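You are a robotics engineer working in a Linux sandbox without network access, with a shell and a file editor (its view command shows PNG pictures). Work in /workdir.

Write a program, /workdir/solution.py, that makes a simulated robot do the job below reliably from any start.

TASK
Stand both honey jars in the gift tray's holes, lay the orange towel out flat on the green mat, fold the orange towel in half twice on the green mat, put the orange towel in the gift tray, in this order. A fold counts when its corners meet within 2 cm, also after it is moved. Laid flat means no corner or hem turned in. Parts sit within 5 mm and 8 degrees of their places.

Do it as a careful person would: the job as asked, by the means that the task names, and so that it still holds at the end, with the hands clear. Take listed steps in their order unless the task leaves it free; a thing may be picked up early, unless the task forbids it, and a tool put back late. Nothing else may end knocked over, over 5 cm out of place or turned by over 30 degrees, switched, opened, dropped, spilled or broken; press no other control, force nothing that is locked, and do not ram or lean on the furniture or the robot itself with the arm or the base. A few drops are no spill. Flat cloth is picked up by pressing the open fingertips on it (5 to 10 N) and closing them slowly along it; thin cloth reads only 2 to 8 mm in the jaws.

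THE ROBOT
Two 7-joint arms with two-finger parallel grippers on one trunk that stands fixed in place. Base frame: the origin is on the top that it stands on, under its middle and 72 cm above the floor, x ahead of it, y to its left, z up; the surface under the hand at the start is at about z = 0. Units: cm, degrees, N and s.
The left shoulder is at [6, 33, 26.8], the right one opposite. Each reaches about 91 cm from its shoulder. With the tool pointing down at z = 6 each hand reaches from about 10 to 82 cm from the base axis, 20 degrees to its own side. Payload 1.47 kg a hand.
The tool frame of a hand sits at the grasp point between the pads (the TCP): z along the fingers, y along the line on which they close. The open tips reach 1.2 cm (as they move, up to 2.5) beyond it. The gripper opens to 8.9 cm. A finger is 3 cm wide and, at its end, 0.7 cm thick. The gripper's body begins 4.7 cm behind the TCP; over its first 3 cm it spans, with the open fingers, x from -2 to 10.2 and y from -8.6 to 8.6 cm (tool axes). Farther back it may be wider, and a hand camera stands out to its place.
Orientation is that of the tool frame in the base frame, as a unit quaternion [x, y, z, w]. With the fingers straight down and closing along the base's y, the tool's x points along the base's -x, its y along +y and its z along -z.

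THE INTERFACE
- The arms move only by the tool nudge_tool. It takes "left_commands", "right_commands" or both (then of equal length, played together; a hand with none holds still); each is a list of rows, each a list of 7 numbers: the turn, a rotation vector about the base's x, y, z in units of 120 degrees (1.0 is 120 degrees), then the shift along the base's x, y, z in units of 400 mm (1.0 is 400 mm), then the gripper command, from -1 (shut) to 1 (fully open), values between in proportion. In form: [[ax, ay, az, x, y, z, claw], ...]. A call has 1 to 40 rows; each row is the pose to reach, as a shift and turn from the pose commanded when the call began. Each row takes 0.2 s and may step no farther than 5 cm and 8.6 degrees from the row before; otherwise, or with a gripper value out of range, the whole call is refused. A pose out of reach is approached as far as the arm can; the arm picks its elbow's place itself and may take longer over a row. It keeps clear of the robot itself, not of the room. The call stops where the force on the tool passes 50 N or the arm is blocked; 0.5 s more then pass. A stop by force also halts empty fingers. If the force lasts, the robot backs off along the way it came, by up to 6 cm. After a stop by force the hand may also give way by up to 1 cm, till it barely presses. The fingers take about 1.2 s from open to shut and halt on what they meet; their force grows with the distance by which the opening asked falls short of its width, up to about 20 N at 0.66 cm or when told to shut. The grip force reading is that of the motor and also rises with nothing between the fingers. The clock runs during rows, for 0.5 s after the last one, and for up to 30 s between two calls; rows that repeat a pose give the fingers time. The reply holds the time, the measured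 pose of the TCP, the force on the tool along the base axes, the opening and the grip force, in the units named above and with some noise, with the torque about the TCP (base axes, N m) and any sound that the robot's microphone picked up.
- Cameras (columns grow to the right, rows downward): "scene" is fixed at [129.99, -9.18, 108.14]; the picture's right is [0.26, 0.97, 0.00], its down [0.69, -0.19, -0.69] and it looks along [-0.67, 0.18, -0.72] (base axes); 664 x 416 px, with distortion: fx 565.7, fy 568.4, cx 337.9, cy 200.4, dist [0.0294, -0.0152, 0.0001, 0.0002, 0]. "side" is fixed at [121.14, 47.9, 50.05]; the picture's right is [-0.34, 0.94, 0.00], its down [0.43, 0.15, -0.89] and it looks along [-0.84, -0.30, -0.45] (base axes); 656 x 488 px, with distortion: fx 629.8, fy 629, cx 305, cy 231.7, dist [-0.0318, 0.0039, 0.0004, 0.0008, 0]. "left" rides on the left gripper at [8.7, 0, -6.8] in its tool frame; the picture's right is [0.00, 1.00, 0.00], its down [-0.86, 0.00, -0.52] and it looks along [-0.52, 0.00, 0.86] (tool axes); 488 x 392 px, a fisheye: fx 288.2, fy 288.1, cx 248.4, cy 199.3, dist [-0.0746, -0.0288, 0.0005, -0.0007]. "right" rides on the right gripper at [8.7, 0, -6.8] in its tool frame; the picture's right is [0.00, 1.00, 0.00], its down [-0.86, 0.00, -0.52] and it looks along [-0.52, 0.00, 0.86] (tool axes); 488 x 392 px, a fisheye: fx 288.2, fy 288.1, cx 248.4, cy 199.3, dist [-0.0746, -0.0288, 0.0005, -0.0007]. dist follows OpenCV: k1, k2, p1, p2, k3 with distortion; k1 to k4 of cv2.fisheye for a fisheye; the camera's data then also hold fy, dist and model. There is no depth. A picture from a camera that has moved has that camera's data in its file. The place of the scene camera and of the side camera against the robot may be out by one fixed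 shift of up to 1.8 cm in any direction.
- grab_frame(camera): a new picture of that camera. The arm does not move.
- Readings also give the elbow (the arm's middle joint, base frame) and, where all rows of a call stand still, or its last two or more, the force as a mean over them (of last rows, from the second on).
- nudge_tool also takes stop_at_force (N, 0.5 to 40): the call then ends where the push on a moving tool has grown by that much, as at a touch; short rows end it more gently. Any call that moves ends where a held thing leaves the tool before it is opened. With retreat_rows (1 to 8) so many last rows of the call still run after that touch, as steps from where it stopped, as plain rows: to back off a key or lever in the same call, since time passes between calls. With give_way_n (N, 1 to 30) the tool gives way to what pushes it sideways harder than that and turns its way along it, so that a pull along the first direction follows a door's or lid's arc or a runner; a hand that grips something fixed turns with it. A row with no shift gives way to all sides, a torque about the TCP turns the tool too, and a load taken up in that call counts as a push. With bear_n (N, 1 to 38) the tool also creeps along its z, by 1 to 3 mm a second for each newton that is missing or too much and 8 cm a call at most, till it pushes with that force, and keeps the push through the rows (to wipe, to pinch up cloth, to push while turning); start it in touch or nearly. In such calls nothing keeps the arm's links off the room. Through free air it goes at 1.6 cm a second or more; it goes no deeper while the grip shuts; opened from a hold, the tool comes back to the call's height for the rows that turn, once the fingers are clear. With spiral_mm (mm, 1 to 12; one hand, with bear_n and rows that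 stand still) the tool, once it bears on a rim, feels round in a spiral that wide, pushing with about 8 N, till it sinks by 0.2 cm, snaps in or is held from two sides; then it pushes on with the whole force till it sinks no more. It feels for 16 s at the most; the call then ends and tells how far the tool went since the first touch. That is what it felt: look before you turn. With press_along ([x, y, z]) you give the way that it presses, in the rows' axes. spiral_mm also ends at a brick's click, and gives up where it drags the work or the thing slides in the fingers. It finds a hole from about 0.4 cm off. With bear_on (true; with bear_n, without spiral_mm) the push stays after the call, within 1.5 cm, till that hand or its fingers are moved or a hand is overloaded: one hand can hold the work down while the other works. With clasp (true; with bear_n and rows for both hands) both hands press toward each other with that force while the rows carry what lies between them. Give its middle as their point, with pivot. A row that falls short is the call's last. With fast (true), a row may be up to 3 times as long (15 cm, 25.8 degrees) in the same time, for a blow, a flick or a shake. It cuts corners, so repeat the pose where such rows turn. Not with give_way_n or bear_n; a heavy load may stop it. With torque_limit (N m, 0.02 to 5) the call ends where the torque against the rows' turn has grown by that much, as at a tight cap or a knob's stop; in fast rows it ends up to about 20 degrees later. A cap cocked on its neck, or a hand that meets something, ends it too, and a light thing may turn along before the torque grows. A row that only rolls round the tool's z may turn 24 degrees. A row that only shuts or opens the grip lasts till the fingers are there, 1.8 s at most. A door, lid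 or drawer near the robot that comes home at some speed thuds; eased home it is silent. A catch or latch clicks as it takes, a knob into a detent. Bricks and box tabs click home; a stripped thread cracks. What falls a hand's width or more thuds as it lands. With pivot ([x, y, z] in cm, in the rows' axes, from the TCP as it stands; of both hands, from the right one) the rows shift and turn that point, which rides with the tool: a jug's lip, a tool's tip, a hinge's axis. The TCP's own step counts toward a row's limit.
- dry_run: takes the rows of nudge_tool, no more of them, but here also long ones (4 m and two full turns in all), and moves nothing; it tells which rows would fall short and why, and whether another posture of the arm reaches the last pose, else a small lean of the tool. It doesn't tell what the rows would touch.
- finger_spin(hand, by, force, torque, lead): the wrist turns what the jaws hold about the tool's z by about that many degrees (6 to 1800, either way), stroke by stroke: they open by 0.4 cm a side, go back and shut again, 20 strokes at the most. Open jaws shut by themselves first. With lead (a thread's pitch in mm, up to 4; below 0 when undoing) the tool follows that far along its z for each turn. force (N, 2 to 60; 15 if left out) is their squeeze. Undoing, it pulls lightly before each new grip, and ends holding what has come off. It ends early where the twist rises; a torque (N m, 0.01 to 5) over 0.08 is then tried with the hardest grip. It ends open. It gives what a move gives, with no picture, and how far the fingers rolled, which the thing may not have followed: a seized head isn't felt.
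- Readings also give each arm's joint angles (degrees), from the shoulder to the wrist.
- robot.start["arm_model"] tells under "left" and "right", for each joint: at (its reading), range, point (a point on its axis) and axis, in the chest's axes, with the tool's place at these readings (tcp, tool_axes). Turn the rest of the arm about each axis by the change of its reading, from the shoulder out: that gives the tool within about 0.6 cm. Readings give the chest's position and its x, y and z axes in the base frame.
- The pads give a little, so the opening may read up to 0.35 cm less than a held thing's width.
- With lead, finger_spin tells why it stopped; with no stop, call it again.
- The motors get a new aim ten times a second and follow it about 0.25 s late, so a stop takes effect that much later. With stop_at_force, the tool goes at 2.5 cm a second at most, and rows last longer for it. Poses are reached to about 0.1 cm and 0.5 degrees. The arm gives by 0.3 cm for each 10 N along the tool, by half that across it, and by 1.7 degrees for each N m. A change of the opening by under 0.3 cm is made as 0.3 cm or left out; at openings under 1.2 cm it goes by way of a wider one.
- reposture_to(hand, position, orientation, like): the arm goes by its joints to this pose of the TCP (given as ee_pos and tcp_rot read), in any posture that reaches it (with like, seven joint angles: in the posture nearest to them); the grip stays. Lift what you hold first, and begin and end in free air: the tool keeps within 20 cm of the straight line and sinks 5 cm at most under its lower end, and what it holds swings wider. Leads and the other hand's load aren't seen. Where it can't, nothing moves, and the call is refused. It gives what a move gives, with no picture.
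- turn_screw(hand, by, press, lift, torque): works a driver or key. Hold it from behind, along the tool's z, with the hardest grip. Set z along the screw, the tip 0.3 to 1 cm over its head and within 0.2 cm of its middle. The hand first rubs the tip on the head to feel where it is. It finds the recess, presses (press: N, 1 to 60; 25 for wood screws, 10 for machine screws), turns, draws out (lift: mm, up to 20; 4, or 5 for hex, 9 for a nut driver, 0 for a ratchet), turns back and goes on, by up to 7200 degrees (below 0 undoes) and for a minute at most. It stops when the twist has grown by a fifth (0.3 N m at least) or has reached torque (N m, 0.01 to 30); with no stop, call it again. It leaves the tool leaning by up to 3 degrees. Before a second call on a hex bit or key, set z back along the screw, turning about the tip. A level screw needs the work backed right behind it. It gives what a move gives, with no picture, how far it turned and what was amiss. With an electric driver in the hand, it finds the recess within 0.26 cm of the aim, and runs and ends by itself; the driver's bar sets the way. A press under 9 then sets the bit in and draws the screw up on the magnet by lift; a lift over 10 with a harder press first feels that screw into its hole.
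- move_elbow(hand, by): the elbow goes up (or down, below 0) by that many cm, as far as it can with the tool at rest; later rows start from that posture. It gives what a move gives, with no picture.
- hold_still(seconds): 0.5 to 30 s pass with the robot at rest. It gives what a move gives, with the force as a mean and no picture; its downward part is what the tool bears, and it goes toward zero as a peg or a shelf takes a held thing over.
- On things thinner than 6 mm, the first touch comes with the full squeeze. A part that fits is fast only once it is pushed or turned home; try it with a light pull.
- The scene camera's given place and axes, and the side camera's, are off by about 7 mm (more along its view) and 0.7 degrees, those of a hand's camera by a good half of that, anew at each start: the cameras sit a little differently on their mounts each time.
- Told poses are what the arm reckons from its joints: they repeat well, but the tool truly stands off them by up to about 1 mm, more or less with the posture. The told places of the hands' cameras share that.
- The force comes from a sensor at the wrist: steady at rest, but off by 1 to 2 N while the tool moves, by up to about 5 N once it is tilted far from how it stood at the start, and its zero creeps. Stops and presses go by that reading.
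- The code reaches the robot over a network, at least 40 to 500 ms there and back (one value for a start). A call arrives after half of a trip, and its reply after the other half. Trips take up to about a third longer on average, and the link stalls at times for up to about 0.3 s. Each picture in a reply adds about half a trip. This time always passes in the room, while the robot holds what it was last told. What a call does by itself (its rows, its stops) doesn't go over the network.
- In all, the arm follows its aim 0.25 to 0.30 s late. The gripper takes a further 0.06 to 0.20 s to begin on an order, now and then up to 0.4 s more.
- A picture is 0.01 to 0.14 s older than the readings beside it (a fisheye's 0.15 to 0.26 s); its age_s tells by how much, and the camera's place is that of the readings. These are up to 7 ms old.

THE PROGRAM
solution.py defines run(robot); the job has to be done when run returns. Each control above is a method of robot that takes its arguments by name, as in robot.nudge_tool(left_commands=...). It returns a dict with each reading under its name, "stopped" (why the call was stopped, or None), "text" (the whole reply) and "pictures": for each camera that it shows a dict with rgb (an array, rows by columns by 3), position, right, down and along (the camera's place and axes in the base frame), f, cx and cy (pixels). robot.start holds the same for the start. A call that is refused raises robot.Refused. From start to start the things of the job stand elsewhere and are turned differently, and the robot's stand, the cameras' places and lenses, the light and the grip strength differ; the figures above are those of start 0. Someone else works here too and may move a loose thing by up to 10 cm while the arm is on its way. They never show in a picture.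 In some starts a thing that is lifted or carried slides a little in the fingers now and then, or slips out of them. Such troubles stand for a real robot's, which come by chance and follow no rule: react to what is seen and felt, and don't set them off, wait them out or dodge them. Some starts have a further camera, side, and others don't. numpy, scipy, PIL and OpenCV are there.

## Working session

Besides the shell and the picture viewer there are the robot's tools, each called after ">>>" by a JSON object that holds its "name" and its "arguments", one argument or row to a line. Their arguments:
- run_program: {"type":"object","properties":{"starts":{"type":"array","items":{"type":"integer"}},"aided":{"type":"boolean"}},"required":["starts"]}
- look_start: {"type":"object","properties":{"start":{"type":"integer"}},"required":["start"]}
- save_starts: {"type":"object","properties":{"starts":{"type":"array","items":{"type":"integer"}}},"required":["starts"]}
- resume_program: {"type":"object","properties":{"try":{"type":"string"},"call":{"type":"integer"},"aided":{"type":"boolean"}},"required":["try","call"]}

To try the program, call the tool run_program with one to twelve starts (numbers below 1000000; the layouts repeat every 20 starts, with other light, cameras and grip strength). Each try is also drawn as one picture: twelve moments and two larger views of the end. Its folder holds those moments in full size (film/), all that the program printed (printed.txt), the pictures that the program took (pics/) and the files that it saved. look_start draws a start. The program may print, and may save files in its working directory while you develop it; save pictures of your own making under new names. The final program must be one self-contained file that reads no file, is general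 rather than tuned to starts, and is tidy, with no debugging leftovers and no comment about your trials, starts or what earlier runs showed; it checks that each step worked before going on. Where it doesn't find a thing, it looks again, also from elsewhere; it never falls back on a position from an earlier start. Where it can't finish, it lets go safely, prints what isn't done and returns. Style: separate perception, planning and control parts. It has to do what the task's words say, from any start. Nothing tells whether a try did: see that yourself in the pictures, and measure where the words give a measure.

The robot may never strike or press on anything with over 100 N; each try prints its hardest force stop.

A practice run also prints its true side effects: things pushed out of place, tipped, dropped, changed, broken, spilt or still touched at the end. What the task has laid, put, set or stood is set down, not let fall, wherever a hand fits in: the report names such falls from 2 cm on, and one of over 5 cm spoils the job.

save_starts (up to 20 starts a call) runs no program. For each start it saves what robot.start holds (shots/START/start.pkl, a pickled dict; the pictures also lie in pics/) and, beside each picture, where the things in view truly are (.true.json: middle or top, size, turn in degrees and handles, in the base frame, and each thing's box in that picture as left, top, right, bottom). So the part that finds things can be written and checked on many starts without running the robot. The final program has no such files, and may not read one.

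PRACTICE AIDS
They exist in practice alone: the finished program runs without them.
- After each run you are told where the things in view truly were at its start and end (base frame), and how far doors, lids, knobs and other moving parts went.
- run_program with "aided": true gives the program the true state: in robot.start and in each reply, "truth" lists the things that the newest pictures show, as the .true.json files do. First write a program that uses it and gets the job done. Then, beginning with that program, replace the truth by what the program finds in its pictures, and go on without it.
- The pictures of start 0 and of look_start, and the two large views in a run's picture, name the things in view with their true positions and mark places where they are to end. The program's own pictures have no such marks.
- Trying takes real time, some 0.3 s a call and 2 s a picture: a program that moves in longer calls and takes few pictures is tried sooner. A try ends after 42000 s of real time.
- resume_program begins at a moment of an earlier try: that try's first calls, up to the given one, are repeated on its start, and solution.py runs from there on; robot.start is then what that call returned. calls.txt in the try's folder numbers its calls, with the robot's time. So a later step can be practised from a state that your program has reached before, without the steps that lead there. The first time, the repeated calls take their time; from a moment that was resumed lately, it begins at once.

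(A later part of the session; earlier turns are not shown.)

```bash
cd /workdir && cat src/c_planning.py src/d_control.py
```

```text
# ----------------------------------------------------------------- planning

def pose(xy, z, yaw=180., lean=(0., 0.), gap=0.):
    """A hand's pose. At yaw 180 its camera is on the far side; lean is where and how far the fingers point."""
    return np.array([xy[0], xy[1], z, yaw, lean[0], lean[1], gap], float)


def changed(old, xy=None, z=None, yaw=None, lean=None, gap=None, shift=(0., 0., 0.)):
    new = old.copy()
    for part, value in ((slice(0, 2), xy), (2, z), (3, yaw), (slice(4, 6), lean), (6, gap)):
        if value is not None:
            new[part] = value
    new[:3] += shift
    return new


def raised(old, by):
    return changed(old, shift=(0., 0., by))


def orientation(p):
    lean = Rotation.from_rotvec([p[5], -p[4], 0], degrees=True)
    return lean * Rotation.from_euler('z', p[3], degrees=True) * Rotation.from_quat([0, 1, 0, 0])


def pose_of(xyz, turned, yaw, gap):
    """The pose of a hand at that place and in that orientation; of its yaws, the one nearest to the given one."""
    fingers = turned.apply([0, 0, 1])
    lean = unit(fingers[:2]) * np.degrees(np.arccos(np.clip(-fingers[2], -1, 1)))
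    upright = Rotation.from_rotvec([-lean[1], lean[0], 0], degrees=True) * turned
    return pose(xyz, xyz[2], nearest_turn(bearing(upright.apply([-1, 0, 0])), yaw, 360.), lean, gap)


def other_than(hand):
    return HANDS[hand == 'left']


def nearest_hand(xy):
    return min(HANDS, key=lambda hand: np.linalg.norm(xy - SHOULDER[hand]))


def easy_yaw(hand, xy):
    """The yaw at which the wrist is in the middle of its range."""
    return bearing(xy - SHOULDER[hand]) + 180.


def lean_to_reach(hand, xy):
    """Close to its shoulder or to the trunk a hand has to point its fingers toward them."""
    inward = SHOULDER[hand] - xy
    return (unit(inward) * np.interp(np.linalg.norm(inward), [11., 14., 22.], [36., 22., 0.])
            - unit(xy) * np.interp(np.linalg.norm(xy), [8., 15.], [20., 0.]))


def wrists_have_room(station):
    wrists = {hand: (p[:3] - orientation(p).apply([0, 0, WRIST_TO_TOOL]))[:2] for hand, p in station.items()}
    return all(np.linalg.norm(wrist - SHOULDER[hand]) > 21.5 and np.linalg.norm(wrist) > 14.5
               for hand, wrist in wrists.items())


def level_lean(hand, xy, yaw):
    """The least lean that reaches the place with both fingertips at one height, if there is such a lean."""
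    leans = (pitch * heading(yaw) for pitch in sorted(range(-27, 28, 3), key=abs))
    return next((lean for lean in leans if wrists_have_room({hand: pose(xy, 0., yaw, lean)})), lean_to_reach(hand, xy))


def fingertips(hand, xy, height=0., yaw=180., gap=0., lean=(0., 0.)):
    """The pose that has the fingertips at that height over xy."""
    xy, pressing = np.asarray(xy), gap > 2. and height < 1.
    p = pose(xy, height, yaw, lean + (level_lean(hand, xy, yaw) if pressing else lean_to_reach(hand, xy)), gap)
    length = np.interp(gap, [4., 5., 6., 7., 8., FULL_GAP], [2.5, 2.4, 2.25, 2., 1.65, 1.2])
    p[:3] -= orientation(p).apply([0, 0, length])
    return raised(p, np.abs(orientation(p).as_matrix()[2, :2]) @ [1.2, .7])


def watching(xy, height, yaw=180., pitch=13.):
    """The pose that has the camera at that height over xy; at a pitch of 31 it looks straight down."""
    p = pose(xy, height, yaw, -pitch * heading(yaw), FULL_GAP)
    p[:3] -= orientation(p).apply(CAMERA_IN_TOOL)
    return p


def parked(hand):
    return pose(SHOULDER[hand] * [1, 1.55] + [25, 0], 28., gap=FULL_GAP)


def way_round(hand, start, goal, height, parts=5):
    """Up to the height, in an arc round the shoulder, and down to the goal."""
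    def polar(p):
        out = p[:2] - SHOULDER[hand]
        lean = complex(*p[4:6]) / complex(*heading(p[3]))
        return np.array([np.linalg.norm(out), bearing(out), max(p[2], height), p[3], lean.real, lean.imag])

    way = [changed(start, z=max(start[2], height))]
    for radius, azimuth, z, yaw, ahead, aside in np.linspace(polar(start), polar(goal), parts + 1)[1:]:
        lean = ahead * heading(yaw) + aside * heading(yaw + 90)
        way.append(pose(SHOULDER[hand] + radius * heading(azimuth), z, yaw, lean, goal[6]))
    return way + [goal]


def jar_walls(jars):
    return np.array([[*(jar + JAR_RADIUS * heading(angle)), z]
                     for jar in jars for angle in range(0, 360, 20) for z in (4., 6., 8.1)]).reshape(-1, 3)


def compartment_of(tray):
    return Rectangle(tray.place(*COMPARTMENT), nearest_turn(tray.turn, 0.), COMPARTMENT_SIZE)


def tray_rims(tray):
    return np.concatenate([np.linspace([*a, TRAY_RIM], [*b, TRAY_RIM], 40)
                           for corners in (tray.corners(), compartment_of(tray).corners())
                           for a, b in zip(corners, np.roll(corners, 1, 0))])


def clearance(grip, obstacles):
    """The room between the open gripper at that pose and those points."""
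    points = (obstacles - grip[:3]) @ orientation(grip).as_matrix()
    boxes = (([-1.5, -4.6, 0.], [1.5, 4.6, 2.5]), ([-1.5, -6., -2.], [1.5, 6., 0.]),
             ([-2., -8.6, -4.7], [2., 8.6, -2.]), ([-2., -8.6, -12.], [12., 8.6, -4.7]))
    return min(np.linalg.norm(points - np.clip(points, low, high), axis=1).min(initial=2.) for low, high in boxes)


def jar_grips(hand, jar, hole, others):
    """Pairs of poses, for taking the jar and for setting it in the hole, that keep it upright; the best first."""
    def choices(place, z, pitch):
        needed = lean_to_reach(hand, place)
        for off in range(-90, 91, 15):
            yaw = easy_yaw(hand, place) + off
            grip = pose(place, z, yaw, pitch * heading(yaw), JAR_GAP)
            room = clearance(grip, jar_walls(others))
            if room > .4 and grip[4:6] @ unit(needed) >= np.linalg.norm(needed) - 2:
                yield abs(off) / 30 - 2 * room, grip

    pairs = [(pitch / 5 + cost + more, take, put) for pitch in (0., 12., 20., 26., 32.)
             for cost, take in choices(jar, JAR_GRIP, pitch)
             for more, put in choices(hole, JAR_GRIP + TRAY_FLOOR, pitch)]
    return [pair[1:] for pair in sorted(pairs, key=lambda pair: pair[0])]


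def rightings(hand, middle, axis, spot, obstacles):
    """Pairs of poses for taking a fallen jar and for holding it over the spot, turned by up to 90 degrees toward upright."""
    tilt, easy = np.degrees(np.arccos(axis[2])), easy_yaw(hand, middle[:2])
    turn, needed = tilt if tilt < 80 else 90. if tilt < 105 else tilt - 90., lean_to_reach(hand, middle[:2])
    lids = [bearing(axis)] if 15 < tilt < 165 else easy + np.array([180., 135., 225., 90., 270.])
    for side, lid, depth in product((1, -1), lids, (1., 1.9)):
        yaw = nearest_turn(lid + 90. + 90. * side, easy, 360.)
        pitch = np.clip(needed @ heading(yaw), side * turn - 70., side * turn + 45.)
        take = pose(middle[:2], middle[2], yaw, needed + (pitch - needed @ heading(yaw)) * heading(yaw), JAR_GAP)
        take[:3] += (.3 + axis[2]) * axis - orientation(take).apply([0, 0, depth])
        if abs(yaw - easy) < 150. and clearance(take, obstacles) > .15:
            pitch -= side * turn
            yaw = easy_yaw(hand, spot) - 90. * (pitch < -15.)
            yield take, pose(spot, 9., yaw, pitch * heading(yaw))


def freeing(hand, middle, axis, spot, obstacles):
    """Poses between which the fingers, astride a lying jar, slide it into the open."""
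    offsets = middle[:2] - obstacles[:, :2]
    distances = np.linalg.norm(offsets, axis=1)
    shift = 3.5 * unit(unit(distances ** -4) @ offsets) if distances.min() < 8. else 6. * unit(spot - middle[:2])
    yaw = nearest_turn(bearing(axis), easy_yaw(hand, middle[:2]))
    return [fingertips(hand, xy, middle[2] + .75 * JAR_RADIUS, yaw, 3.5) for xy in (middle[:2], middle[:2] + shift)]


def distance_to_way(way, xy):
    points = np.concatenate([np.linspace(a[:2], b[:2], 8) for a, b in zip(way, way[1:])])
    return np.linalg.norm(points - xy, axis=1).min()


def both_hands(middle, span, height, line=-90., yaw=180., lean=(0., 0.), gap=0.):
    """Poses for both hands, span apart; line is the bearing from the left fingertips to the right ones."""
    half = heading(line) * span / 2
    return {hand: fingertips(hand, middle + side * half, height, yaw, gap, lean) for hand, side in zip(HANDS, (-1, 1))}


def in_turn(*stations):
    """Joins poses for several hands into a way for each."""
    return {hand: [station[hand] for station in stations] for hand in stations[0]}


def tip_grip(hand, tip, inward, misses):
    """The pose for pinching a corner that lies alone; after a miss it is wider and bears more on the outer finger."""
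    gap = 4.4 + .4 * misses
    at = tip + (gap / 2 + .3 + .3 * misses) * inward
    yaw = nearest_turn(bearing(inward) + 90., (easy_yaw(hand, at) + 180) / 2)
    return fingertips(hand, at, 0., yaw, gap, (1. + 2.5 * misses) * inward)


def laying_down(start, end, span, hanging):
    """Stations that trail cloth from both hands, from start toward end.

    The way sinks at 45 degrees, but less steeply while the cloth touches down, so that its hem is drawn out.
    """
    length, along, drop = np.linalg.norm(end - start), unit(end - start), hanging + 1.2
    spare = max(length - drop, 3.)
    for part in np.linspace(0, 1, 9):
        done = min(part * drop + spare * np.interp(part, [0, .25, 1], [0, .6, 1]), length)
        yield both_hands(start + along * done, span, hanging + 2. - part * drop)


def combing(sheet, span, brink, crease, most_roll):
    """Stations that take a sheet, lifted by its middle line, to lie doubled with its crease at that place.

    The halves are turned to face the robot, hung over the table's edge and drawn back across it, which keeps
    them straight and together. The hands roll toward the halves, so that the outer one isn't drawn shorter.
    """
    hanging, y = sheet.size[1] / 2, crease[1]

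    def across(x, height, roll):
        return both_hands(np.array([x, y]), span, height, yaw=90., lean=(roll, 0.))

    roll = next((roll for roll in range(most_roll, 0, -5) if wrists_have_room(across(crease[0], 1., roll))), 0)
    turning = np.linspace([*sheet.middle, sheet.turn], [min(brink - 8., 46.), y, -90.], 7)
    return [*(both_hands(np.array(xy), span, hanging + 1.5, line, line + 180.) for *xy, line in turning),
            *[across(brink + 3., hanging + 1.5, most_roll + 10.)] * 3, across(brink + 3., .57 * hanging, most_roll + 10.),
            across(brink - .77 * hanging, .57 * hanging, roll + 10.), across(crease[0], 1., roll)]


def squaring(sheet, by):
    """Stations that draw a flat sheet out along one diagonal, so that its skew changes by that many degrees."""
    diagonal = np.array([24. * np.sign(by), -34.]) @ sheet.axes()
    span, line = np.linalg.norm(diagonal), bearing(diagonal)
    return [both_hands(sheet.middle, span + more, 0., line, line + 270.) for more in (0., .85 * abs(by) + .3)]


def unbending(hand, sheet, corner, depth=4.8):
    """A way on which one finger stays while the other works a corner to and fro, which takes the crease out of it."""
    inward = -unit(np.sign(sheet.local(corner)) @ sheet.axes())
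    yaw = nearest_turn(bearing(inward) + 90., 180.)
    return [fingertips(hand, corner + (depth - gap / 2) * inward, .3, yaw, gap) for gap in depth - np.array([2.7, .4, 1.5, 0.])]


def pressing_out(hand, packet, height):
    """Ways on which one finger holds the packet while the other strokes its hem away from the spine."""
    def astride(behind_spine, gap):
        spot = packet.place(2. - packet.size[0] / 2, packet.size[1] / 2 - behind_spine - gap / 2)
        return fingertips(hand, spot, height, nearest_turn(packet.turn, 135.), gap)

    return [(astride(1.4, 4.5), astride(1.4, 7.5)), (astride(6., 3.), astride(6., 8.))]


def peering(packet):
    """The pose from which a camera looks low across the packet at its open corner."""
    return watching(packet.corners()[0] + 20. * heading(packet.turn + 45.), 10.5, packet.turn + 225., -20.)


def raising_spine(packet):
    """The right hand's poses for pinching a pleat into the packet's closed corner and for holding that up."""
    spot, outward = packet.place(*(packet.size / 2 - [4.2, 1.3])), heading(packet.turn + 90.)
    return [fingertips('right', spot, height, packet.turn + 90., gap, pitch * outward)
            for height, gap, pitch in ((.3, 6.8, 15.), (8.5, 0., 40.))]


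def clamping_spine(packet, pleat):
    """The left hand's way to have the spine between its fingers, where that slopes down from the raised pleat."""
    frame = Rotation.from_euler('z', packet.turn, degrees=True)
    turned = frame * Rotation.align_vectors([(.69, -.24, .68), (.1, -.9, -.42)], [(1, 0, 0), (0, 0, 1)])[0]
    middle = pleat + frame.apply([-3.3, 2.3, -2.7])
    return [pose_of(middle + turned.apply([0., 0., depth]), turned, packet.turn + 135., 6.) for depth in (-8., .5)]


def over_the_rim(held, compartment):
    """The low way on which a packet, held by its spine at that place, is drawn into the compartment from its side.

    Its closed end droops more than the other, so the hand tilts that end up and draws it out as it touches down.
    """
    def station(xy, height, tilt, roll):
        return fingertips('left', xy, height, compartment.turn + 182., lean=np.array([tilt, -roll]) @ compartment.axes())

    return [station(held + [1., 3.], 5., 14., 40.)] + [
        station(compartment.place(x, y), *rest)
        for x, y, *rest in ((0., -19.6, 5., 12., 35.), (0., -13.6, 9., 13., 38.), (.3, -7.6, 10., 16., 45.),
                            (.8, -2.6, 8., 14., 45.), (1.1, 2., 5., 12., 40.), (-.2, 4.4, 1.8, 18., 27.))]


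def laying_lane(mat, brink):
    """The start and end of the way on which the towel is laid; on a short table it starts between the arms."""
    end = np.array([brink + 2.5, mat.middle[1] - 1.])
    if end[0] - TOWEL_WIDTH < 23.:
        return np.array([11., 1.]), np.array([end[0], 3.])
    return np.array([max(end[0] - TOWEL_WIDTH - 9., 19.), end[1]]), end


def spreading_place(mat):
    """Where the towel is to lie flat: far out on the mat, and a little askew if it has to pass the robot's foot."""
    far, right = min(mat.corners()[:, 0].max() - 3.7, 56.), mat.corners()[:, 1].min() + 3.
    foot = SHOULDER['left'][0] + FOOT_RADIUS
    if far - TOWEL_WIDTH > foot:
        return Rectangle(TOWEL_SIZE / 2 + [far - TOWEL_WIDTH, right], 0., TOWEL_SIZE)
    return Rectangle(TOWEL_SIZE / 2 + [foot - 1.3, right], -5., TOWEL_SIZE)


# ------------------------------------------------------------------ control

class Arms:
    """Moves the two hands along straight lines between poses and keeps the newest readings."""

    def __init__(self, robot):
        self.robot = robot
        self.readings = dict(robot.start)
        self.aim = {}
        for hand in HANDS:
            self.aim[hand] = pose((0, 0), 0, gap=FULL_GAP)
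            self.adopt_measured(hand)

    def at(self, hand):
        return np.array(self.readings[hand + '_ee_pos'], float)

    def turned(self, hand):
        return Rotation.from_quat(self.readings[hand + '_tcp_rot'])

    def tips(self, hand):
        return self.at(hand) + self.turned(hand).apply([0, 0, 2.5])

    def span(self):
        return np.linalg.norm(self.tips('left') - self.tips('right'))

    def width(self, hand):
        return self.readings[hand + '_grip_width']

    def call(self, control, **arguments):
        try:
            reply = getattr(self.robot, control)(**arguments)
        except self.robot.Refused as refusal:
            raise Setback(f'{control} was refused: {refusal}')
        self.readings.update(reply)
        return reply

    def adopt_measured(self, hand):
        self.aim[hand] = pose_of(self.at(hand), self.turned(hand), self.aim[hand][3], self.aim[hand][6])

    def commands(self, paths):
        rows = {}
        for hand, poses in paths.items():
            back = self.turned(hand).inv()
            rows[hand + '_commands'] = [
                [*((orientation(p) * back).as_rotvec(degrees=True) / 120).tolist(),
                 *((p[:3] - self.at(hand)) / 40).tolist(),
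                 float(np.clip(2 * p[6] / FULL_GAP - 1, -1, 1))] for p in poses]
        return rows

    def interpolate(self, ways, step, turn):
        """Cuts the ways, lists of poses of equal length for each hand, into rows that keep in step."""
        paths = {hand: [] for hand in ways}
        last = {hand: changed(self.aim[hand], xy=self.at(hand)[:2], z=self.at(hand)[2]) for hand in ways}
        for stops in zip(*ways.values()):
            stops = dict(zip(ways, stops))
            legs = [stops[hand] - last[hand] for hand in ways]
            count = int(np.ceil(max(max(np.linalg.norm(d[:3]) / step, (abs(d[3]) + np.linalg.norm(d[4:6])) / turn, 1)
                                    for d in legs)))
            for hand, d in zip(ways, legs):
                paths[hand] += [last[hand] + d * k / count for k in range(1, count + 1)]
            last = stops
        return paths

    def follow(self, ways, step=4.5, turn=7., **options):
        """Moves through the ways and returns why the move was stopped, or None."""
        paths = self.interpolate(ways, step, turn)
        count = len(next(iter(paths.values())))
        for first in range(0, count, 40):
            part = {hand: poses[first:first + 40] for hand, poses in paths.items()}
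            stopped = self.call('nudge_tool', **self.commands(part), **options)['stopped']
            for hand, poses in part.items():
                self.aim[hand] = poses[-1].copy()
            if stopped or 'bear_n' in options or any(self.is_off(hand) for hand in part):
                for hand in part:
                    self.adopt_measured(hand)
                return stopped or (None if 'bear_n' in options else 'fell short')
        return None

    def is_off(self, hand):
        twist = (orientation(self.aim[hand]) * self.turned(hand).inv()).magnitude()
        return np.linalg.norm(self.aim[hand][:3] - self.at(hand)) > 1.5 or np.degrees(twist) > 3

    def can_follow(self, ways):
        return 'fall short' not in self.robot.dry_run(**self.commands(self.interpolate(ways, 60., 60.)))['text']

    def reposture(self, hand, goal):
        """Goes to the pose with the elbow straight up and the wrist in the middle of its range."""
        azimuth, mirror = bearing(goal[:2] - SHOULDER[hand]), np.sign(SHOULDER[hand][1])
        like = [-mirror * azimuth, -15., 0., 110., 0., 75., mirror * (goal[3] - azimuth - 180.)]
        self.call('reposture_to', hand=hand, position=goal[:3].tolist(),
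                  orientation=orientation(goal).as_quat().tolist(), like=np.array(like).tolist())
        self.aim[hand] = changed(goal, gap=self.aim[hand][6])
        self.adopt_measured(hand)

    def contortion(self, hand):
        """How awkwardly the arm stands: over 1 with the elbow far out to one side or the wrist flipped over."""
        wrist = self.at(hand) - self.turned(hand).apply([0, 0, WRIST_TO_TOOL])
        aside = (self.readings[hand + '_elbow'][:2] - SHOULDER[hand]) @ normal(unit(wrist[:2] - SHOULDER[hand]))
        return max(abs(aside) / 24., abs(self.readings[hand + '_joint angles'][4]) / 125.)


class Hands(Arms):
    """What the hands can do with jars and cloth. A skill that doesn't work raises Setback."""

    def move(self, ways, **options):
        stopped = self.follow(ways, **options)
        if stopped:
            raise Setback(stopped)

    def is_in_the_way(self, hand, way, room):
        return distance_to_way([self.aim[other_than(hand)], *way], self.at(hand)[:2]) < room

    def travel(self, goals, height=16.):
        """Takes empty hands to their goals over everything that stands on the table; an idle hand makes room."""
        def ways():
            return {hand: way_round(hand, self.aim[hand], goal, height) + [goal] for hand, goal in goals.items()}

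        for other in set(HANDS) - set(goals):
            if self.aim[other][6] > 2. and self.is_in_the_way(other, *ways().values(), 27.):
                self.rest([other])
            elif self.is_in_the_way(other, *ways().values(), 13.):
                raise Setback('the hands are in the way of each other')
        if max(map(self.contortion, goals)) > 1. or self.follow(ways()):
            self.rest(list(goals))
            self.move(ways())

    def raise_elbows(self, hands):
        for hand in hands:
            if self.contortion(hand) > .25:
                with suppress(Setback):
                    self.call('move_elbow', hand=hand, by=15.)

    def rest(self, hands):
        """Takes empty hands aside and there, well apart, brings their arms out of any awkward posture."""
        apart = {hand: (self.at(hand) - self.at(other_than(hand)))[:2] for hand in hands}
        if any(np.linalg.norm(offset) < 16. for offset in apart.values()):
            self.follow({hand: [changed(self.aim[hand], shift=(*7. * unit(offset), 0.))] for hand, offset in apart.items()},
                        step=.5, stop_at_force=12.)
        stuck = self.follow({hand: way_round(hand, self.aim[hand], parked(hand), 18.) for hand in hands})
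        if stuck:
            for hand in sorted(hands, key=lambda hand: np.linalg.norm(self.at(hand) - parked(hand)[:3])) * 2:
                out = self.at(hand)[:2] - SHOULDER[hand]
                xy = SHOULDER[hand] + unit(out) * np.clip(np.linalg.norm(out), 28., 34.)
                self.follow({hand: [changed(self.aim[hand], z=max(self.at(hand)[2], 14.))]})
                self.follow({hand: [changed(self.aim[hand], xy=xy, z=24.)]})
                self.follow({hand: way_round(hand, self.aim[hand], parked(hand), 18.)})
        for hand in hands:
            if (stuck or self.contortion(hand) > .4) and self.at(hand)[2] > 18. and self.span() > 42.:
                with suppress(Setback):
                    self.reposture(hand, parked(hand))

    def picture(self, hand, goal, **others):
        self.travel({hand: goal, **others})
        return self.snapshot(hand)

    def snapshot(self, hand):
        return self.call('grab_frame', camera=hand)['pictures'][hand]

    def set_gap(self, hands, gap):
        self.follow({hand: [changed(self.aim[hand], gap=gap)] * 2 for hand in hands})

    def lower(self, hand, goal, force):
        """Goes to the goal unless the hand touches something first, and tells whether it did."""
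        return self.follow({hand: [goal]}, step=.5, stop_at_force=force) is not None

    def rise(self, hands, by=6.):
        up = {hand: [raised(self.aim[hand], by)] for hand in hands}
        if self.follow(up, step=by / 3):
            self.move(up, step=by / 3)

    def let_go(self, hands, gap=4.):
        self.set_gap(hands, gap)
        with suppress(Setback):
            self.rise(hands)

    def take_jar(self, hand, grip):
        self.travel({hand: raised(grip, 5.3)}, 12.)
        if self.lower(hand, grip, 5.):
            raise Setback('the fingers met something beside the jar')
        self.set_gap([hand], 0.)
        if abs(self.width(hand) - 2 * JAR_RADIUS) > .5:
            raise Setback('the jar is not in the fingers')

    def seat_jar(self, hand, seated):
        """Lowers the held jar into a hole, feeling for it if the jar lands on the rim."""
        self.lower(hand, raised(seated, -.6), 4.)
        if 1.4 < self.at(hand)[2] - seated[2] < 2.8:
            self.follow({hand: [self.aim[hand]] * 3}, bear_n=8., spiral_mm=5., press_along=[0, 0, -1])
        if self.at(hand)[2] > seated[2] + 1.6:
            raise Setback('the jar did not go into the hole')

    def reach_down(self, poses):
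        self.travel({hand: raised(p, 5.) for hand, p in poses.items()}, 12.)
        self.raise_elbows(poses)
        self.follow({hand: [raised(p, .45)] for hand, p in poses.items()}, step=.5, stop_at_force=15.)
        if any(np.linalg.norm(self.at(hand) - p[:3]) > 1.8 for hand, p in poses.items()):
            raise Setback('the fingers do not get down to the cloth')

    def bear(self, ways, force, **options):
        """Lets the fingertips' push on the cloth build up, and keeps it along the ways."""
        self.follow({hand: [self.aim[hand]] * 8 + way for hand, way in ways.items()},
                    step=.8, turn=5., bear_n=force, press_along=[0, 0, -1], **options)

    def pinch(self, grips, force=7., gathered=1.3):
        self.reach_down(grips)
        self.gather(grips, gathered, force)

    def gather(self, hands, gathered, force):
        """Presses the open fingertips on the cloth, gathers a ridge between them, shuts on it and lifts it a little."""
        self.bear({hand: [changed(self.aim[hand], gap=gap) for gap in np.linspace(self.aim[hand][6], gathered, 7)]
                   for hand in hands}, force)
        self.set_gap(hands, 0.)
        self.rise(hands, 2.)
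        self.check_held(hands)

    def pin(self, hand):
        """Holds the cloth under the fingertips down till that hand is moved again."""
        self.bear({hand: []}, 6., bear_on=True)

    def stroke(self, ways, force=4.):
        """Bears on the cloth under the fingertips, takes it along the ways and lifts off."""
        self.bear({hand: [raised(p, .45) for p in way] for hand, way in ways.items()}, force)
        self.rise(ways)

    def rub(self, ways, force=4.):
        """Reaches down to the first pose of each way and strokes slowly through the others."""
        self.reach_down({hand: way[0] for hand, way in ways.items()})
        self.stroke({hand: [p for a, b in zip(way, way[1:]) for p in np.linspace(a, b, 8)] for hand, way in ways.items()}, force)

    def holds(self, hand):
        return self.aim[hand][6] < .5 and self.width(hand) >= ONE_LAYER

    def check_held(self, hands):
        if not all(self.holds(hand) for hand in hands):
            raise Setback('the fingers are empty')

    def put_back(self, hands):
        """Lowers the hands till they or what they hold touch down, and lets go."""
        self.follow({hand: [changed(self.aim[hand], z=3.1)] for hand in hands}, step=1., stop_at_force=4.)
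        self.let_go(hands, max(4., *(self.width(hand) + 2.2 for hand in hands)))

    def carry(self, ways, step=3.):
        self.move(ways, step=step)
        self.check_held(ways)

    def stretch(self, middle, height, widest):
        """Draws the hands apart till the cloth between them is taut, or to the widest, and returns their distance."""
        self.follow(in_turn(both_hands(middle, widest, height)), step=.25, stop_at_force=2.5)
        self.check_held(HANDS)
        return self.span() - .2
```

```bash
cd /workdir && cat src/b_perception.py
```

```text
# --------------------------------------------------------------- perception

@dataclass
class Rectangle:
    """A rectangle on the table; one of cloth may be out of square by its skew."""
    middle: np.ndarray
    turn: float
    size: np.ndarray
    skew: float = 0.

    def axes(self):
        return np.array([heading(self.turn), heading(self.turn + 90 + self.skew)])

    def local(self, xy):
        return (xy - self.middle) @ np.linalg.inv(self.axes())

    def place(self, x, y):
        return self.middle + np.array([x, y]) @ self.axes()

    def outside(self, xy):
        """How far points lie beyond the nearest side; below zero inside."""
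        return (np.abs(self.local(xy)) - self.size / 2).max(-1)

    def corners(self):
        return np.array([self.place(*(self.size / 2 * s)) for s in ((-1, -1), (1, -1), (1, 1), (-1, 1))])

    def has_size(self, size, tolerance):
        return np.all(np.abs(self.size - size) < tolerance)

    def crosswise(self):
        """The same rectangle with its own x where its y was."""
        return Rectangle(self.middle, self.turn + 90. + self.skew, self.size[::-1], -self.skew)

    @staticmethod
    def around(points):
        middle, size, turn = cv2.minAreaRect(np.float32(points))
        upright = nearest_turn(turn, 0., 90.)
        return Rectangle(np.array(middle), upright, np.array(size[::-1] if round((upright - turn) / 90) % 2 else size))


class View:
    """A picture of a hand's fisheye camera, taken with open fingers; mount corrects the camera's told place."""

    def __init__(self, picture, mount=np.zeros(6)):
        self.picture = picture
        told = np.array([picture['right'], picture['down'], picture['along']], float)
        self.origin = np.array(picture['position'], float) + mount[:3] @ told
        self.axes = Rotation.from_rotvec(mount[3:], degrees=True).as_matrix() @ told
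        self.focus = np.array([picture['f'], picture['fy']])
        self.centre = np.array([picture['cx'], picture['cy']])

    def bend(self, angle):
        return angle * np.polyval([*self.picture['dist'][3::-1], 1.], angle ** 2)

    def pixels(self, points):
        d = (points - self.origin) @ self.axes.T
        off = np.linalg.norm(d[..., :2], axis=-1, keepdims=True) + 1e-9
        return self.centre + self.focus * d[..., :2] / off * self.bend(np.minimum(np.arctan2(off, d[..., 2:]), 1.2))

    def on_level(self, pixels, z=0.):
        d = (pixels - self.centre) / self.focus
        off = np.linalg.norm(d, axis=-1, keepdims=True) + 1e-9
        angles = np.linspace(0, 1.2, 240)
        rays = np.concatenate([d / off * np.tan(np.interp(off, self.bend(angles), angles)), np.ones_like(off)], -1)
        rays = rays @ self.axes
        return self.origin[:2] + rays[..., :2] * (z - self.origin[2]) / np.minimum(rays[..., 2:], -1e-3)

    def shows(self, pixels):
        """Whether the pixels lie in the picture and clear of the hand's own fingers and body."""
        across, down = np.moveaxis(pixels - self.centre, -1, 0)
        framed = ((pixels > 2) & (pixels < np.array(self.picture['rgb'].shape[1::-1]) - 3)).all(-1)
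        return framed & (np.hypot(across, down) < 245) & (down < 142) & ((down < 36) | (np.abs(across) < 72))


class Plan:
    """A view redrawn as seen from straight above, true to scale for what lies at the height z."""

    def __init__(self, view, middle, reach, z=0., cell=.15):
        steps = np.arange(-reach, reach, cell)
        self.cell, self.z, self.first = cell, z, np.asarray(middle) - reach
        self.xy = np.stack(np.meshgrid(steps, steps), -1) + middle
        pixels = view.pixels(np.dstack([self.xy, np.full(self.xy.shape[:2], z)]))
        self.seen = view.shows(pixels)
        self.rgb = cv2.remap(np.float32(view.picture['rgb']), np.float32(pixels), None, cv2.INTER_LINEAR)

    def disc(self, width):
        return cv2.getStructuringElement(cv2.MORPH_ELLIPSE, (int(width / self.cell) | 1,) * 2)

    def morph(self, mask, how, width):
        return cv2.morphologyEx(np.uint8(mask), how, self.disc(width)) > 0

    def blur(self, image, width):
        return cv2.GaussianBlur(np.float32(image), (0, 0), width / self.cell)


def largest_outline(mask):
    outlines = cv2.findContours(np.uint8(mask), cv2.RETR_EXTERNAL, cv2.CHAIN_APPROX_NONE)[0]
    return max(outlines, key=cv2.contourArea)[:, 0].astype(float) if outlines else np.zeros((0, 2))


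def is_green(rgb, white=1.03):
    """white is the ratio of green to red that white things have in this light."""
    red, green, blue = np.moveaxis(np.float32(rgb), -1, 0)
    return (green > 1.2 * white * red + 3) & (green > 1.02 * blue + 2)


def warmth(rgb):
    """Near 0 for white and grey, about 0.25 for pale wood, over 0.5 for orange and gold."""
    return (rgb[..., 0] - rgb[..., 2]) / (rgb[..., 0] + rgb[..., 2] + 10.)


def is_orange(rgb, least=ORANGE):
    return (warmth(rgb) > least) & (rgb[..., 0] > 1.25 * rgb[..., 1])


def snap_to_edge(rgb, pixels):
    """Moves pixels near an edge of the mat's green to the steepest place of that edge."""
    red = cv2.GaussianBlur(np.float32(rgb[..., 0]), (0, 0), .9)
    slope = np.dstack([cv2.Sobel(red, cv2.CV_32F, 1, 0), cv2.Sobel(red, cv2.CV_32F, 0, 1)])
    offsets = np.linspace(-2.5, 2.5, 11)
    for _ in range(2):
        across = cv2.remap(slope, np.float32(pixels[None]), None, cv2.INTER_LINEAR)[0]
        across /= np.linalg.norm(across, axis=1, keepdims=True) + 1e-6
        samples = cv2.remap(slope, np.float32(pixels + offsets[:, None, None] * across), None, cv2.INTER_LINEAR)
        weight = np.maximum((samples * across).sum(-1), 0) ** 3 + 1e-6
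        pixels = pixels + (offsets @ weight / weight.sum(0))[:, None] * across
    return pixels


def mat_edge(view):
    """Pixels on the outline of the green area."""
    pixels = largest_outline(is_green(cv2.GaussianBlur(view.picture['rgb'], (0, 0), .8)))[::4]
    pixels = pixels[view.shows(pixels)]
    return snap_to_edge(view.picture['rgb'], pixels) if len(pixels) else pixels


def mat_points(view):
    return view.on_level(mat_edge(view))


def rough_mat(view):
    points = mat_points(view)
    return Rectangle.around(points) if len(points) > 60 else None


def fit_mat(pictures, mat):
    """Fits the mat's sides and the cameras' mounts to one another; pictures is a list of (hand, picture)."""
    edges = [mat_edge(View(picture)) for _, picture in pictures]

    def unpack(p):
        return Rectangle(p[:2], p[2], p[3:5]), dict(zip(HANDS, p[5:].reshape(2, 6)))

    def misfit(p):
        sides, mounts = unpack(p)
        return [sides.outside(View(picture, mounts[hand]).on_level(edge))
                for (hand, picture), edge in zip(pictures, edges)]

    p = np.r_[mat.middle, mat.turn, mat.size, np.zeros(12)]
    size = np.sort(MAT_SIZE)[np.argsort(mat.size)]
    for slack in (3., 1., .5, .25):
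        p = least_squares(lambda q: np.r_[slack * np.tanh(np.concatenate(misfit(q)) / slack), 6. * (q[3:5] - size), 1.5 * q[5:]],
                          p, max_nfev=12).x
    return unpack(p)


def find_brink(view, mat):
    """The x at which the table ends, beyond the mat."""
    first = mat.middle[0] + mat.size[0] / 2 + .7
    plan = Plan(view, (first + 6., mat.middle[1]), 6., cell=.1)
    steps = np.linalg.norm(np.diff(np.median(plan.blur(plan.rgb, .2), axis=0), axis=0), axis=1)
    return first + plan.cell * (steps.argmax() + .5)


def edge_directions(plan):
    """For each cell twice the direction of its edge, as a complex number of size 1 where the edge is clear."""
    shades = np.log(plan.blur(plan.rgb, plan.cell) + 8)
    slope = cv2.Sobel(shades, cv2.CV_32F, 1, 0) + 1j * cv2.Sobel(shades, cv2.CV_32F, 0, 1)
    edges = (slope ** 2).sum(-1)
    return edges / (np.abs(edges) + .05) * plan.seen


def ring(radius, middle=(0., 0.)):
    """A drawing of a circle: its points and their normals as complex numbers."""
    spokes = np.exp(2j * np.pi * np.arange(0, 1, .01 / radius))
    return complex(*middle) + radius * spokes, spokes


def frame(size, middle=(0., 0.)):
    corners = Rectangle(np.array(middle), 0., np.array(size)).corners() @ [1, 1j]
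    sides = [np.linspace(a, b, int(8 * abs(b - a))) for a, b in zip(corners, np.roll(corners, -1))]
    return np.concatenate(sides), np.concatenate([np.full(len(s), 1j * np.exp(1j * np.angle(s[1] - s[0]))) for s in sides])


def match(plan, edges, points, normals):
    """How well a drawing fits the edges at each cell, from -1 to 1."""
    half = int(np.abs(np.r_[points.real, points.imag]).max() / plan.cell) + 4
    stencil = np.zeros((2 * half + 1,) * 2, complex)
    cells = np.int32(np.round([points.imag / plan.cell, points.real / plan.cell])) + half
    np.add.at(stencil, tuple(cells), normals ** 2 / len(points))
    return sum(cv2.filter2D(np.float32(part(edges)), -1, plan.blur(part(stencil), .9 * plan.cell),
                            borderType=cv2.BORDER_CONSTANT) for part in (np.real, np.imag))


def best_fit(plan, fit, step):
    """The highest score that fit(turn) gives to any cell, with its place and turn."""
    def best_of(turns):
        scores = ((fit(turn), turn) for turn in turns)
        score, turn = max(scores, key=lambda pair: pair[0].max())
        return score.max(), plan.xy[np.unravel_index(score.argmax(), score.shape)], turn

    return best_of(best_of(range(-180, 180, step))[2] + step * np.linspace(-.6, .6, 11))


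def circles(plan, radius, least):
    """Middles of round edges of about that radius and how clear they are, the clearest first."""
    edges = edge_directions(plan)
    score = np.max([match(plan, edges, *ring(radius + more)) for more in (-.12, 0., .12)], axis=0)
    peaks = np.argwhere((score > least) & (score >= cv2.dilate(score, plan.disc(4 * radius))))
    found = []
    for row, column in sorted(peaks, key=lambda peak: -score[tuple(peak)]):
        top = np.s_[max(row - 3, 0):row + 4, max(column - 3, 0):column + 4]
        weight = np.maximum(score[top] - .85 * score[row, column], 0)
        found.append((np.tensordot(weight, plan.xy[top], 2) / weight.sum(), score[row, column]))
    return found


def find_tray(view):
    """The tray by its rim and its holes, which lie at its own minus x end; None if it isn't seen well."""
    plan = Plan(view, view.origin[:2], 45., TRAY_RIM - .3, .35)
    edges = edge_directions(plan)
    parts = [frame(TRAY_SIZE)] + [ring(HOLE_RADIUS, hole) for hole in HOLES]
    points, normals = (np.concatenate(part) for part in zip(*parts))

    def fit(turn):
        spin = np.exp(1j * np.radians(turn))
        return match(plan, edges, points * spin, normals * spin)

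    score, middle, turn = best_fit(plan, fit, 4)
    tray = Rectangle(middle, turn, TRAY_SIZE)
    wooden = np.mean(warmth(plan.rgb[plan.seen & (tray.outside(plan.xy) < 0)]) > .03) > .7
    return tray if score > .5 and wooden else None


def find_compartment(view, rough):
    """The tray's compartment by the edges of its floor and of its rim, from close above."""
    spin, score = np.exp(1j * np.radians(rough.turn)), 0.
    for z, wall in ((TRAY_FLOOR, 0.), (TRAY_RIM, 0.), (TRAY_RIM, .8)):
        plan = Plan(view, rough.middle, 20., z)
        score += match(plan, edge_directions(plan), *(part * spin for part in frame(COMPARTMENT_SIZE + 2 * wall))) / 3
    if score.max() < .45:
        raise Setback('the tray is not where it was')
    return replace(rough, middle=plan.xy[np.unravel_index(score.argmax(), score.shape)])


def find_hole(view, near):
    found = circles(Plan(view, near, 5., HOLE_RIM, .1), HOLE_RADIUS, .52)
    return next((hole for hole, _ in found if np.linalg.norm(hole - near) < 1.2), None)


def find_lids(view, near, reach, z=JAR_HEIGHT):
    """Middles of golden lids at the height z. One that is pale with glare has to be the clearer in outline."""
    plan = Plan(view, near, reach, z, .1 if reach < 16 else .15)
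    lids = []
    for middle, clarity in circles(plan, LID_RADIUS, .42):
        red, green, blue = plan.blur(plan.rgb, .15)[np.linalg.norm(plan.xy - middle, axis=-1) < .8 * LID_RADIUS].T + 1
        yellowness, redness = np.median(green / blue), np.median(red / green)
        if (yellowness > 1.08 and .85 < redness < 1.38 and np.std(red / green) < .11
                and clarity > np.interp(yellowness / redness ** 1.5, [1., 1.2, 1.65], [.78, .66, .42])):
            lids.append(middle)
    return lids


def find_standing_jars(views, near, reach):
    """Where all the views agree that a lid is at the height of a standing jar's."""
    lids = (find_lids(view, near, reach + 3., JAR_HEIGHT + TRAY_FLOOR / 2) for view in views)
    return [np.mean(same, axis=0) for same in product(*lids) if np.ptp(same, axis=0).max() < .9]


def honey_and_gold(plan):
    """How much each cell looks like honey and like a lid, from 0 to 1."""
    warm, red = plan.seen * warmth(plan.rgb), plan.rgb[..., 0] + 1.
    yellow = np.interp(plan.rgb[..., 1] / red, [.68, .84], [0., 1.])
    bright = np.interp(red / np.percentile(red, 80), [.4, .6], [0., 1.])
    return np.interp(warm, [.42, .66], [0., 1.]) * (1 - yellow) * bright, np.interp(warm, [.25, .47], [0., 1.]) * yellow


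def jar_drawing(lid_first):
    """Starts and ends of strokes along a jar's edges, spots on its honey and spots on its lid.

    z is the jar's axis and x faces the viewer, who sees either its lid or its base.
    """
    def circle(angles, heights, radius):
        return np.array([[*(radius * heading(angle)), z] for angle in angles for z in heights])

    def edges(by):
        front, whole = np.arange(-85, 90, 17) + 10 * by, np.arange(0, 360, 12) + 10 * by
        return np.r_[circle(whole if lid_first else front, [3.8], LID_RADIUS), circle(front, [2.6], LID_RADIUS),
                     circle(front, [1.8], 2.35), circle(front if lid_first else whole, [-3.5], 2.35),
                     circle((-85, 85), np.linspace(-3.2, 1.5, 12) + by, 2.4)]

    face, flank = np.arange(0, 360, 45), np.linspace(-60, 60, 8)
    honey = circle(flank, [-2.], 2.4) if lid_first else circle(face, [-3.5], 1.6)
    lid = circle(face, [3.8], 1.6) if lid_first else circle(flank, [3.4], LID_RADIUS)
    return edges(-.1), edges(.1), np.r_[honey, circle(flank, (-3., 0.), 2.4)], np.r_[lid, circle(flank, [3.2], LID_RADIUS)]


def fit_jar(views, near, reach, standing):
    """The middle of a jar that rests any way up near that place, and its axis toward the lid; or None."""
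    plans = [Plan(view, near, reach + 10., 4.5, .14) for view in views]
    cues = [plan.blur(np.dstack([edges.real, edges.imag, *honey_and_gold(plan)]), .2)
            for plan, edges in zip(plans, map(edge_directions, plans))]
    drawings = np.array([np.concatenate(jar_drawing(lid_first)) for lid_first in (False, True)])
    parts = np.cumsum([len(part) for part in jar_drawing(True)])[:-1]

    def score(view, plan, cue, middle, axis):
        sight = view.origin - middle
        side, points = unit(np.cross(axis, sight)), drawings[np.int8((sight * axis).sum(1) > 0)]
        rays = points @ np.stack([np.cross(side, axis), side, axis], 1) - sight[:, None]
        xy = view.origin[:2] + rays[..., :2] * (plan.z - view.origin[2]) / rays[..., 2:]
        seen = cv2.remap(cue, np.float32((xy - plan.first) / plan.cell), None, cv2.INTER_LINEAR)
        starts, ends, honey, lid = np.split(np.dstack([seen, xy]), parts, 1)
        edges = -(starts[..., :2] @ [1, 1j] * (unit((ends - starts)[..., 4:]) @ [1, -1j]) ** 2).real
        return edges.mean(1) + .7 * np.sqrt(honey[..., 2].mean(1) * lid[..., 3].mean(1))

    def misfit(p):
        middle, axis = p[:3].T, unit(p[3:].T)
        taken = sum(np.linalg.norm(middle[:, :2] - jar, axis=1) < 4.5 for jar in standing)
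        sunk = JAR_HEIGHT / 2 * np.abs(axis[:, 2]) + JAR_RADIUS * np.hypot(*axis[:, :2].T) > middle[:, 2] + .7
        return taken + sunk - np.mean([score(*each, middle, axis) for each in zip(views, plans, cues)], axis=0)

    bounds = [*zip(near - reach, near + reach), (2.2, 7.8), (-1., 1.), (-1., 1.), (-1., 1.)]
    best = min((differential_evolution(misfit, bounds, maxiter=70, popsize=40, seed=seed, polish=False,
                                       updating='deferred', vectorized=True) for seed in range(len(views))),
               key=lambda fit: fit.fun)
    return (best.x[:3], unit(best.x[3:])) if best.fun < -.65 else None


def find_stray_jars(view, standing):
    """Roughly where jars seem to rest, any way up, apart from the standing ones."""
    plan = Plan(view, view.origin[:2], 36., JAR_HEIGHT / 2, .25)
    density = plan.blur(sum(honey_and_gold(plan)), 1.5)
    for jar in standing:
        density[np.linalg.norm(plan.xy - view.on_level(view.pixels(np.r_[jar, JAR_GRIP]), plan.z), axis=-1) < 4.5] = 0.
    peaks = (density > .2) & (density >= cv2.dilate(density, plan.disc(7.)))
    fits = (fit_jar([view], near, 3., standing) for near in plan.xy[peaks][np.argsort(-density[peaks])][:4])
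    return [fit[0][:2] for fit in fits if fit]


def find_heap(view, mat, tray):
    """The place where orange stripes lie thickest on the table, or None."""
    plan = Plan(view, view.origin[:2], 45., 2., .25)
    warm = warmth(plan.blur(plan.rgb, .2))
    pale_or_green = (warm < .22) & (plan.rgb.max(-1) > 45) & plan.seen
    table = plan.morph(plan.morph(pale_or_green, cv2.MORPH_OPEN, .8), cv2.MORPH_CLOSE, 5.)
    stripes = is_orange(plan.rgb) & table & plan.seen & (tray.outside(plan.xy) > 2.5) & (mat.outside(plan.xy) < 30)
    density = plan.blur(stripes, 3.)
    return plan.xy[np.unravel_index(density.argmax(), density.shape)] if density.max() > .08 else None


def clear_of_robot(xy):
    return np.min([np.linalg.norm(xy - foot, axis=-1) for foot in FEET], axis=0) - FOOT_RADIUS


def stripe_bearing(view, xy):
    """The bearing of the towel's stripes round that place, from -90 to 90; they run along its long hems."""
    return np.degrees(np.angle(-edge_directions(Plan(view, xy, 3.5, 1.)).sum())) / 2


class Silhouette:
    """The outline of the towel, from the cells of a plan that it covers; edge is the part that is seen sharply."""

    def __init__(self, plan, cloth, sharp):
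        cells = largest_outline(cloth).astype(int)
        self.outline = plan.first + plan.cell * cells
        self.inside, self.warmth = plan.xy[cloth], warmth(plan.rgb[cloth])
        self.edge = self.outline[sharp[cells[:, 1], cells[:, 0]]]
        if len(self.edge) < 80 or np.mean(self.warmth > ORANGE) < .1:
            raise Setback('the towel is not where it should be')

    def tip(self, direction):
        """The point that sticks out farthest in that direction, and the way from it into the cloth."""
        tip = self.outline[np.argmax(self.outline @ direction)]
        return tip, unit(self.inside[np.linalg.norm(self.inside - tip, axis=1) < 4.5].mean(0) - tip)

    def rectangle(self, size):
        """The rectangle of about that size that fits the edge best."""
        rough = Rectangle.around(self.outline)

        def unpack(p):
            return Rectangle(p[:2], p[2], p[3:5], p[5])

        def misfit(p):
            return np.r_[unpack(p).outside(self.edge), .7 * (p[3:5] - size), .1 * p[5]]

        return unpack(least_squares(misfit, np.r_[rough.middle, rough.turn, rough.size, 0.], loss='soft_l1', f_scale=.2).x)

    def disregard(self, xy, reach):
        self.edge = self.edge[np.linalg.norm(self.edge - xy, axis=1) > reach]

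    def missing(self, corner):
        return np.linalg.norm(self.outline - corner, axis=1).min()

    def flaw(self, sheet):
        """How far the towel's edge strays from the rectangle at most."""
        return np.abs(sheet.outside(self.edge)).max()

    def sides(self, sheet, end):
        """How far the towel reaches to the right and to the left of the sheet's middle line, at its end -1 or 1."""
        x, y = sheet.local(self.edge).T
        y = y[np.abs(x - end * (sheet.size[0] / 2 - 2.5)) < 3.]
        return np.array([-y.min(initial=0.), y.max(initial=0.)])

    def stripe_phase(self, xy, inward):
        """Where the top layer's stripes lie, going inward from that point of a long hem, as a complex number."""
        depth, along = ((self.inside - xy) @ np.c_[inward, normal(inward)]).T
        window = (np.abs(depth - STRIPE_PITCH) < STRIPE_PITCH / 2) & (np.abs(along) < 1.2)
        if not window.any():
            raise Setback('the towel is out of shape')
        return (self.warmth[window] - self.warmth[window].mean()) @ np.exp(2j * np.pi * depth[window] / STRIPE_PITCH)

    def shortfall(self, packet, end, hem_phase):
        """How far a packet's top or bottom layer ends short of its open side, at its end -1 or 1.

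        The top layer shows it by its stripes. The bottom one is as long as what the top one leaves of the width.
        """
        sides = self.sides(packet, end)
        phase = self.stripe_phase(packet.place(end * (packet.size[0] / 2 - 2.), -sides[0]), packet.axes()[1])
        top = (np.angle(phase / hem_phase, deg=True) / 360 * STRIPE_PITCH + 1.) % STRIPE_PITCH - 1.
        return top, 2 * sides.sum() - top - TOWEL_WIDTH


def towel_on_mat(view, mat, brink, z=.3):
    """The towel's silhouette: on the mat what isn't green, beside it what is striped."""
    plan = Plan(view, mat.middle, 32., z)
    rgb = plan.blur(plan.rgb, .12)
    clear = plan.seen & (clear_of_robot(plan.xy) > .8) & (plan.xy[..., 0] > SHOULDER['left'][0] + 2.)
    field = clear & (mat.outside(plan.xy) < -.5)
    beside = clear & ~field & (plan.xy < [brink - .5, mat.middle[1] + 20.]).all(-1) & (plan.xy[..., 0] > 15.)
    red, green, _ = np.r_[rgb[field & ~is_green(rgb) & ~is_orange(rgb)], np.ones((1, 3))].T
    cloth = plan.morph(field & ~is_green(rgb, np.median(green / (red + .01))), cv2.MORPH_OPEN, .7)
    cloth &= plan.morph(plan.morph(cloth, cv2.MORPH_OPEN, 1.7), cv2.MORPH_DILATE, 3.5)
    stripes = plan.morph(beside & is_orange(rgb, .7 * ORANGE), cv2.MORPH_OPEN, .4)
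    cloth |= beside & plan.morph(cloth | stripes, cv2.MORPH_CLOSE, 8.)
    towel = Silhouette(plan, cloth, plan.morph(field, cv2.MORPH_ERODE, .5))
    pixels = view.pixels(np.c_[towel.edge, np.full(len(towel.edge), z)])
    towel.edge = view.on_level(snap_to_edge(view.picture['rgb'], pixels), z)
    return towel


def towel_in_tray(view, compartment):
    """The towel's silhouette: what is paler or redder than the tray's wooden floor, and what lies between stripes."""
    plan = Plan(view, compartment.middle, 19., TRAY_FLOOR + .6)
    shade = np.log(plan.blur(plan.rgb, .12) + 5.) @ [1., -1., 0.]
    floor = plan.seen & (compartment.outside(plan.xy) < -.2)
    white, orange = np.percentile(shade[floor], [10, 95])
    share = floor * (shade - white) / max(orange - white, .2)
    wood = np.median(np.r_[share[np.abs(share - .4) < .25], .35])
    pale = plan.morph(floor & (share < .4 * wood), cv2.MORPH_OPEN, .6)
    reddest = np.maximum(cv2.dilate(share, plan.disc(3.)), .9)
    stripes = plan.morph(pale, cv2.MORPH_DILATE, 12.) & (share > (.52 + .48 * wood) * reddest)
    cloth = pale | stripes | plan.morph(plan.morph(stripes, cv2.MORPH_OPEN, .7), cv2.MORPH_CLOSE, 9.)
    for gap, sliver in ((.7, .7), (1.8, .9)):
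        cloth = plan.morph(plan.morph(cloth, cv2.MORPH_CLOSE, gap), cv2.MORPH_OPEN, sliver)
    return Silhouette(plan, cloth, floor)


def bent_corners(cloth, sheet, mat, tolerance):
    """The sheet's corners that the towel doesn't reach. Beside the mat its white margin doesn't show."""
    return [corner for corner in sheet.corners() if clear_of_robot(corner) > 6.
            and cloth.missing(corner) > tolerance * np.interp(mat.outside(corner), [-1., .3], [1., 2.5])]


def is_even(sides):
    """Whether a doubled sheet, lifted a little by its middle line, has drawn in all its layers alike at both ends."""
    return np.abs(np.diff(sides)).max() < 1.5 and np.all(np.max(sides, axis=1) < TOWEL_WIDTH / 2 - np.array([.75, 2.15]))


def hems_meet(cloth, folded):
    """Whether the layers of a towel folded once cover one another: else it is longer, or wider at its open end."""
    length = max(cloth.sides(folded.crosswise(), end).sum() for end in (-1, 1))
    return (cloth.flaw(folded) < 1.3 and folded.has_size((TOWEL_LENGTH / 2, TOWEL_WIDTH), 1.)
            and 2 * length < TOWEL_LENGTH + 1.5 and cloth.sides(folded, 1).sum() < TOWEL_WIDTH + 1.6)


def parting(cloth, packet, hem_phase):
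    """About how far apart a packet's corners lie: a layer may end short of the open side, and stick out of the outline."""
    shortfall = np.max([cloth.shortfall(packet, end, hem_phase) for end in (-1, 1)])
    return np.hypot(shortfall, 1.5 * cloth.flaw(packet))


def corner_height(view, cloth, packet):
    """How high the packet's open corner stands, by how much of the mat behind it is hidden in a low view."""
    sight = packet.corners()[0] - view.origin[:2]
    hidden = ((cloth.edge - view.origin[:2]) @ unit(sight)).max()
    return view.origin[2] * (1 - (np.linalg.norm(sight) - .5) / hidden)
```

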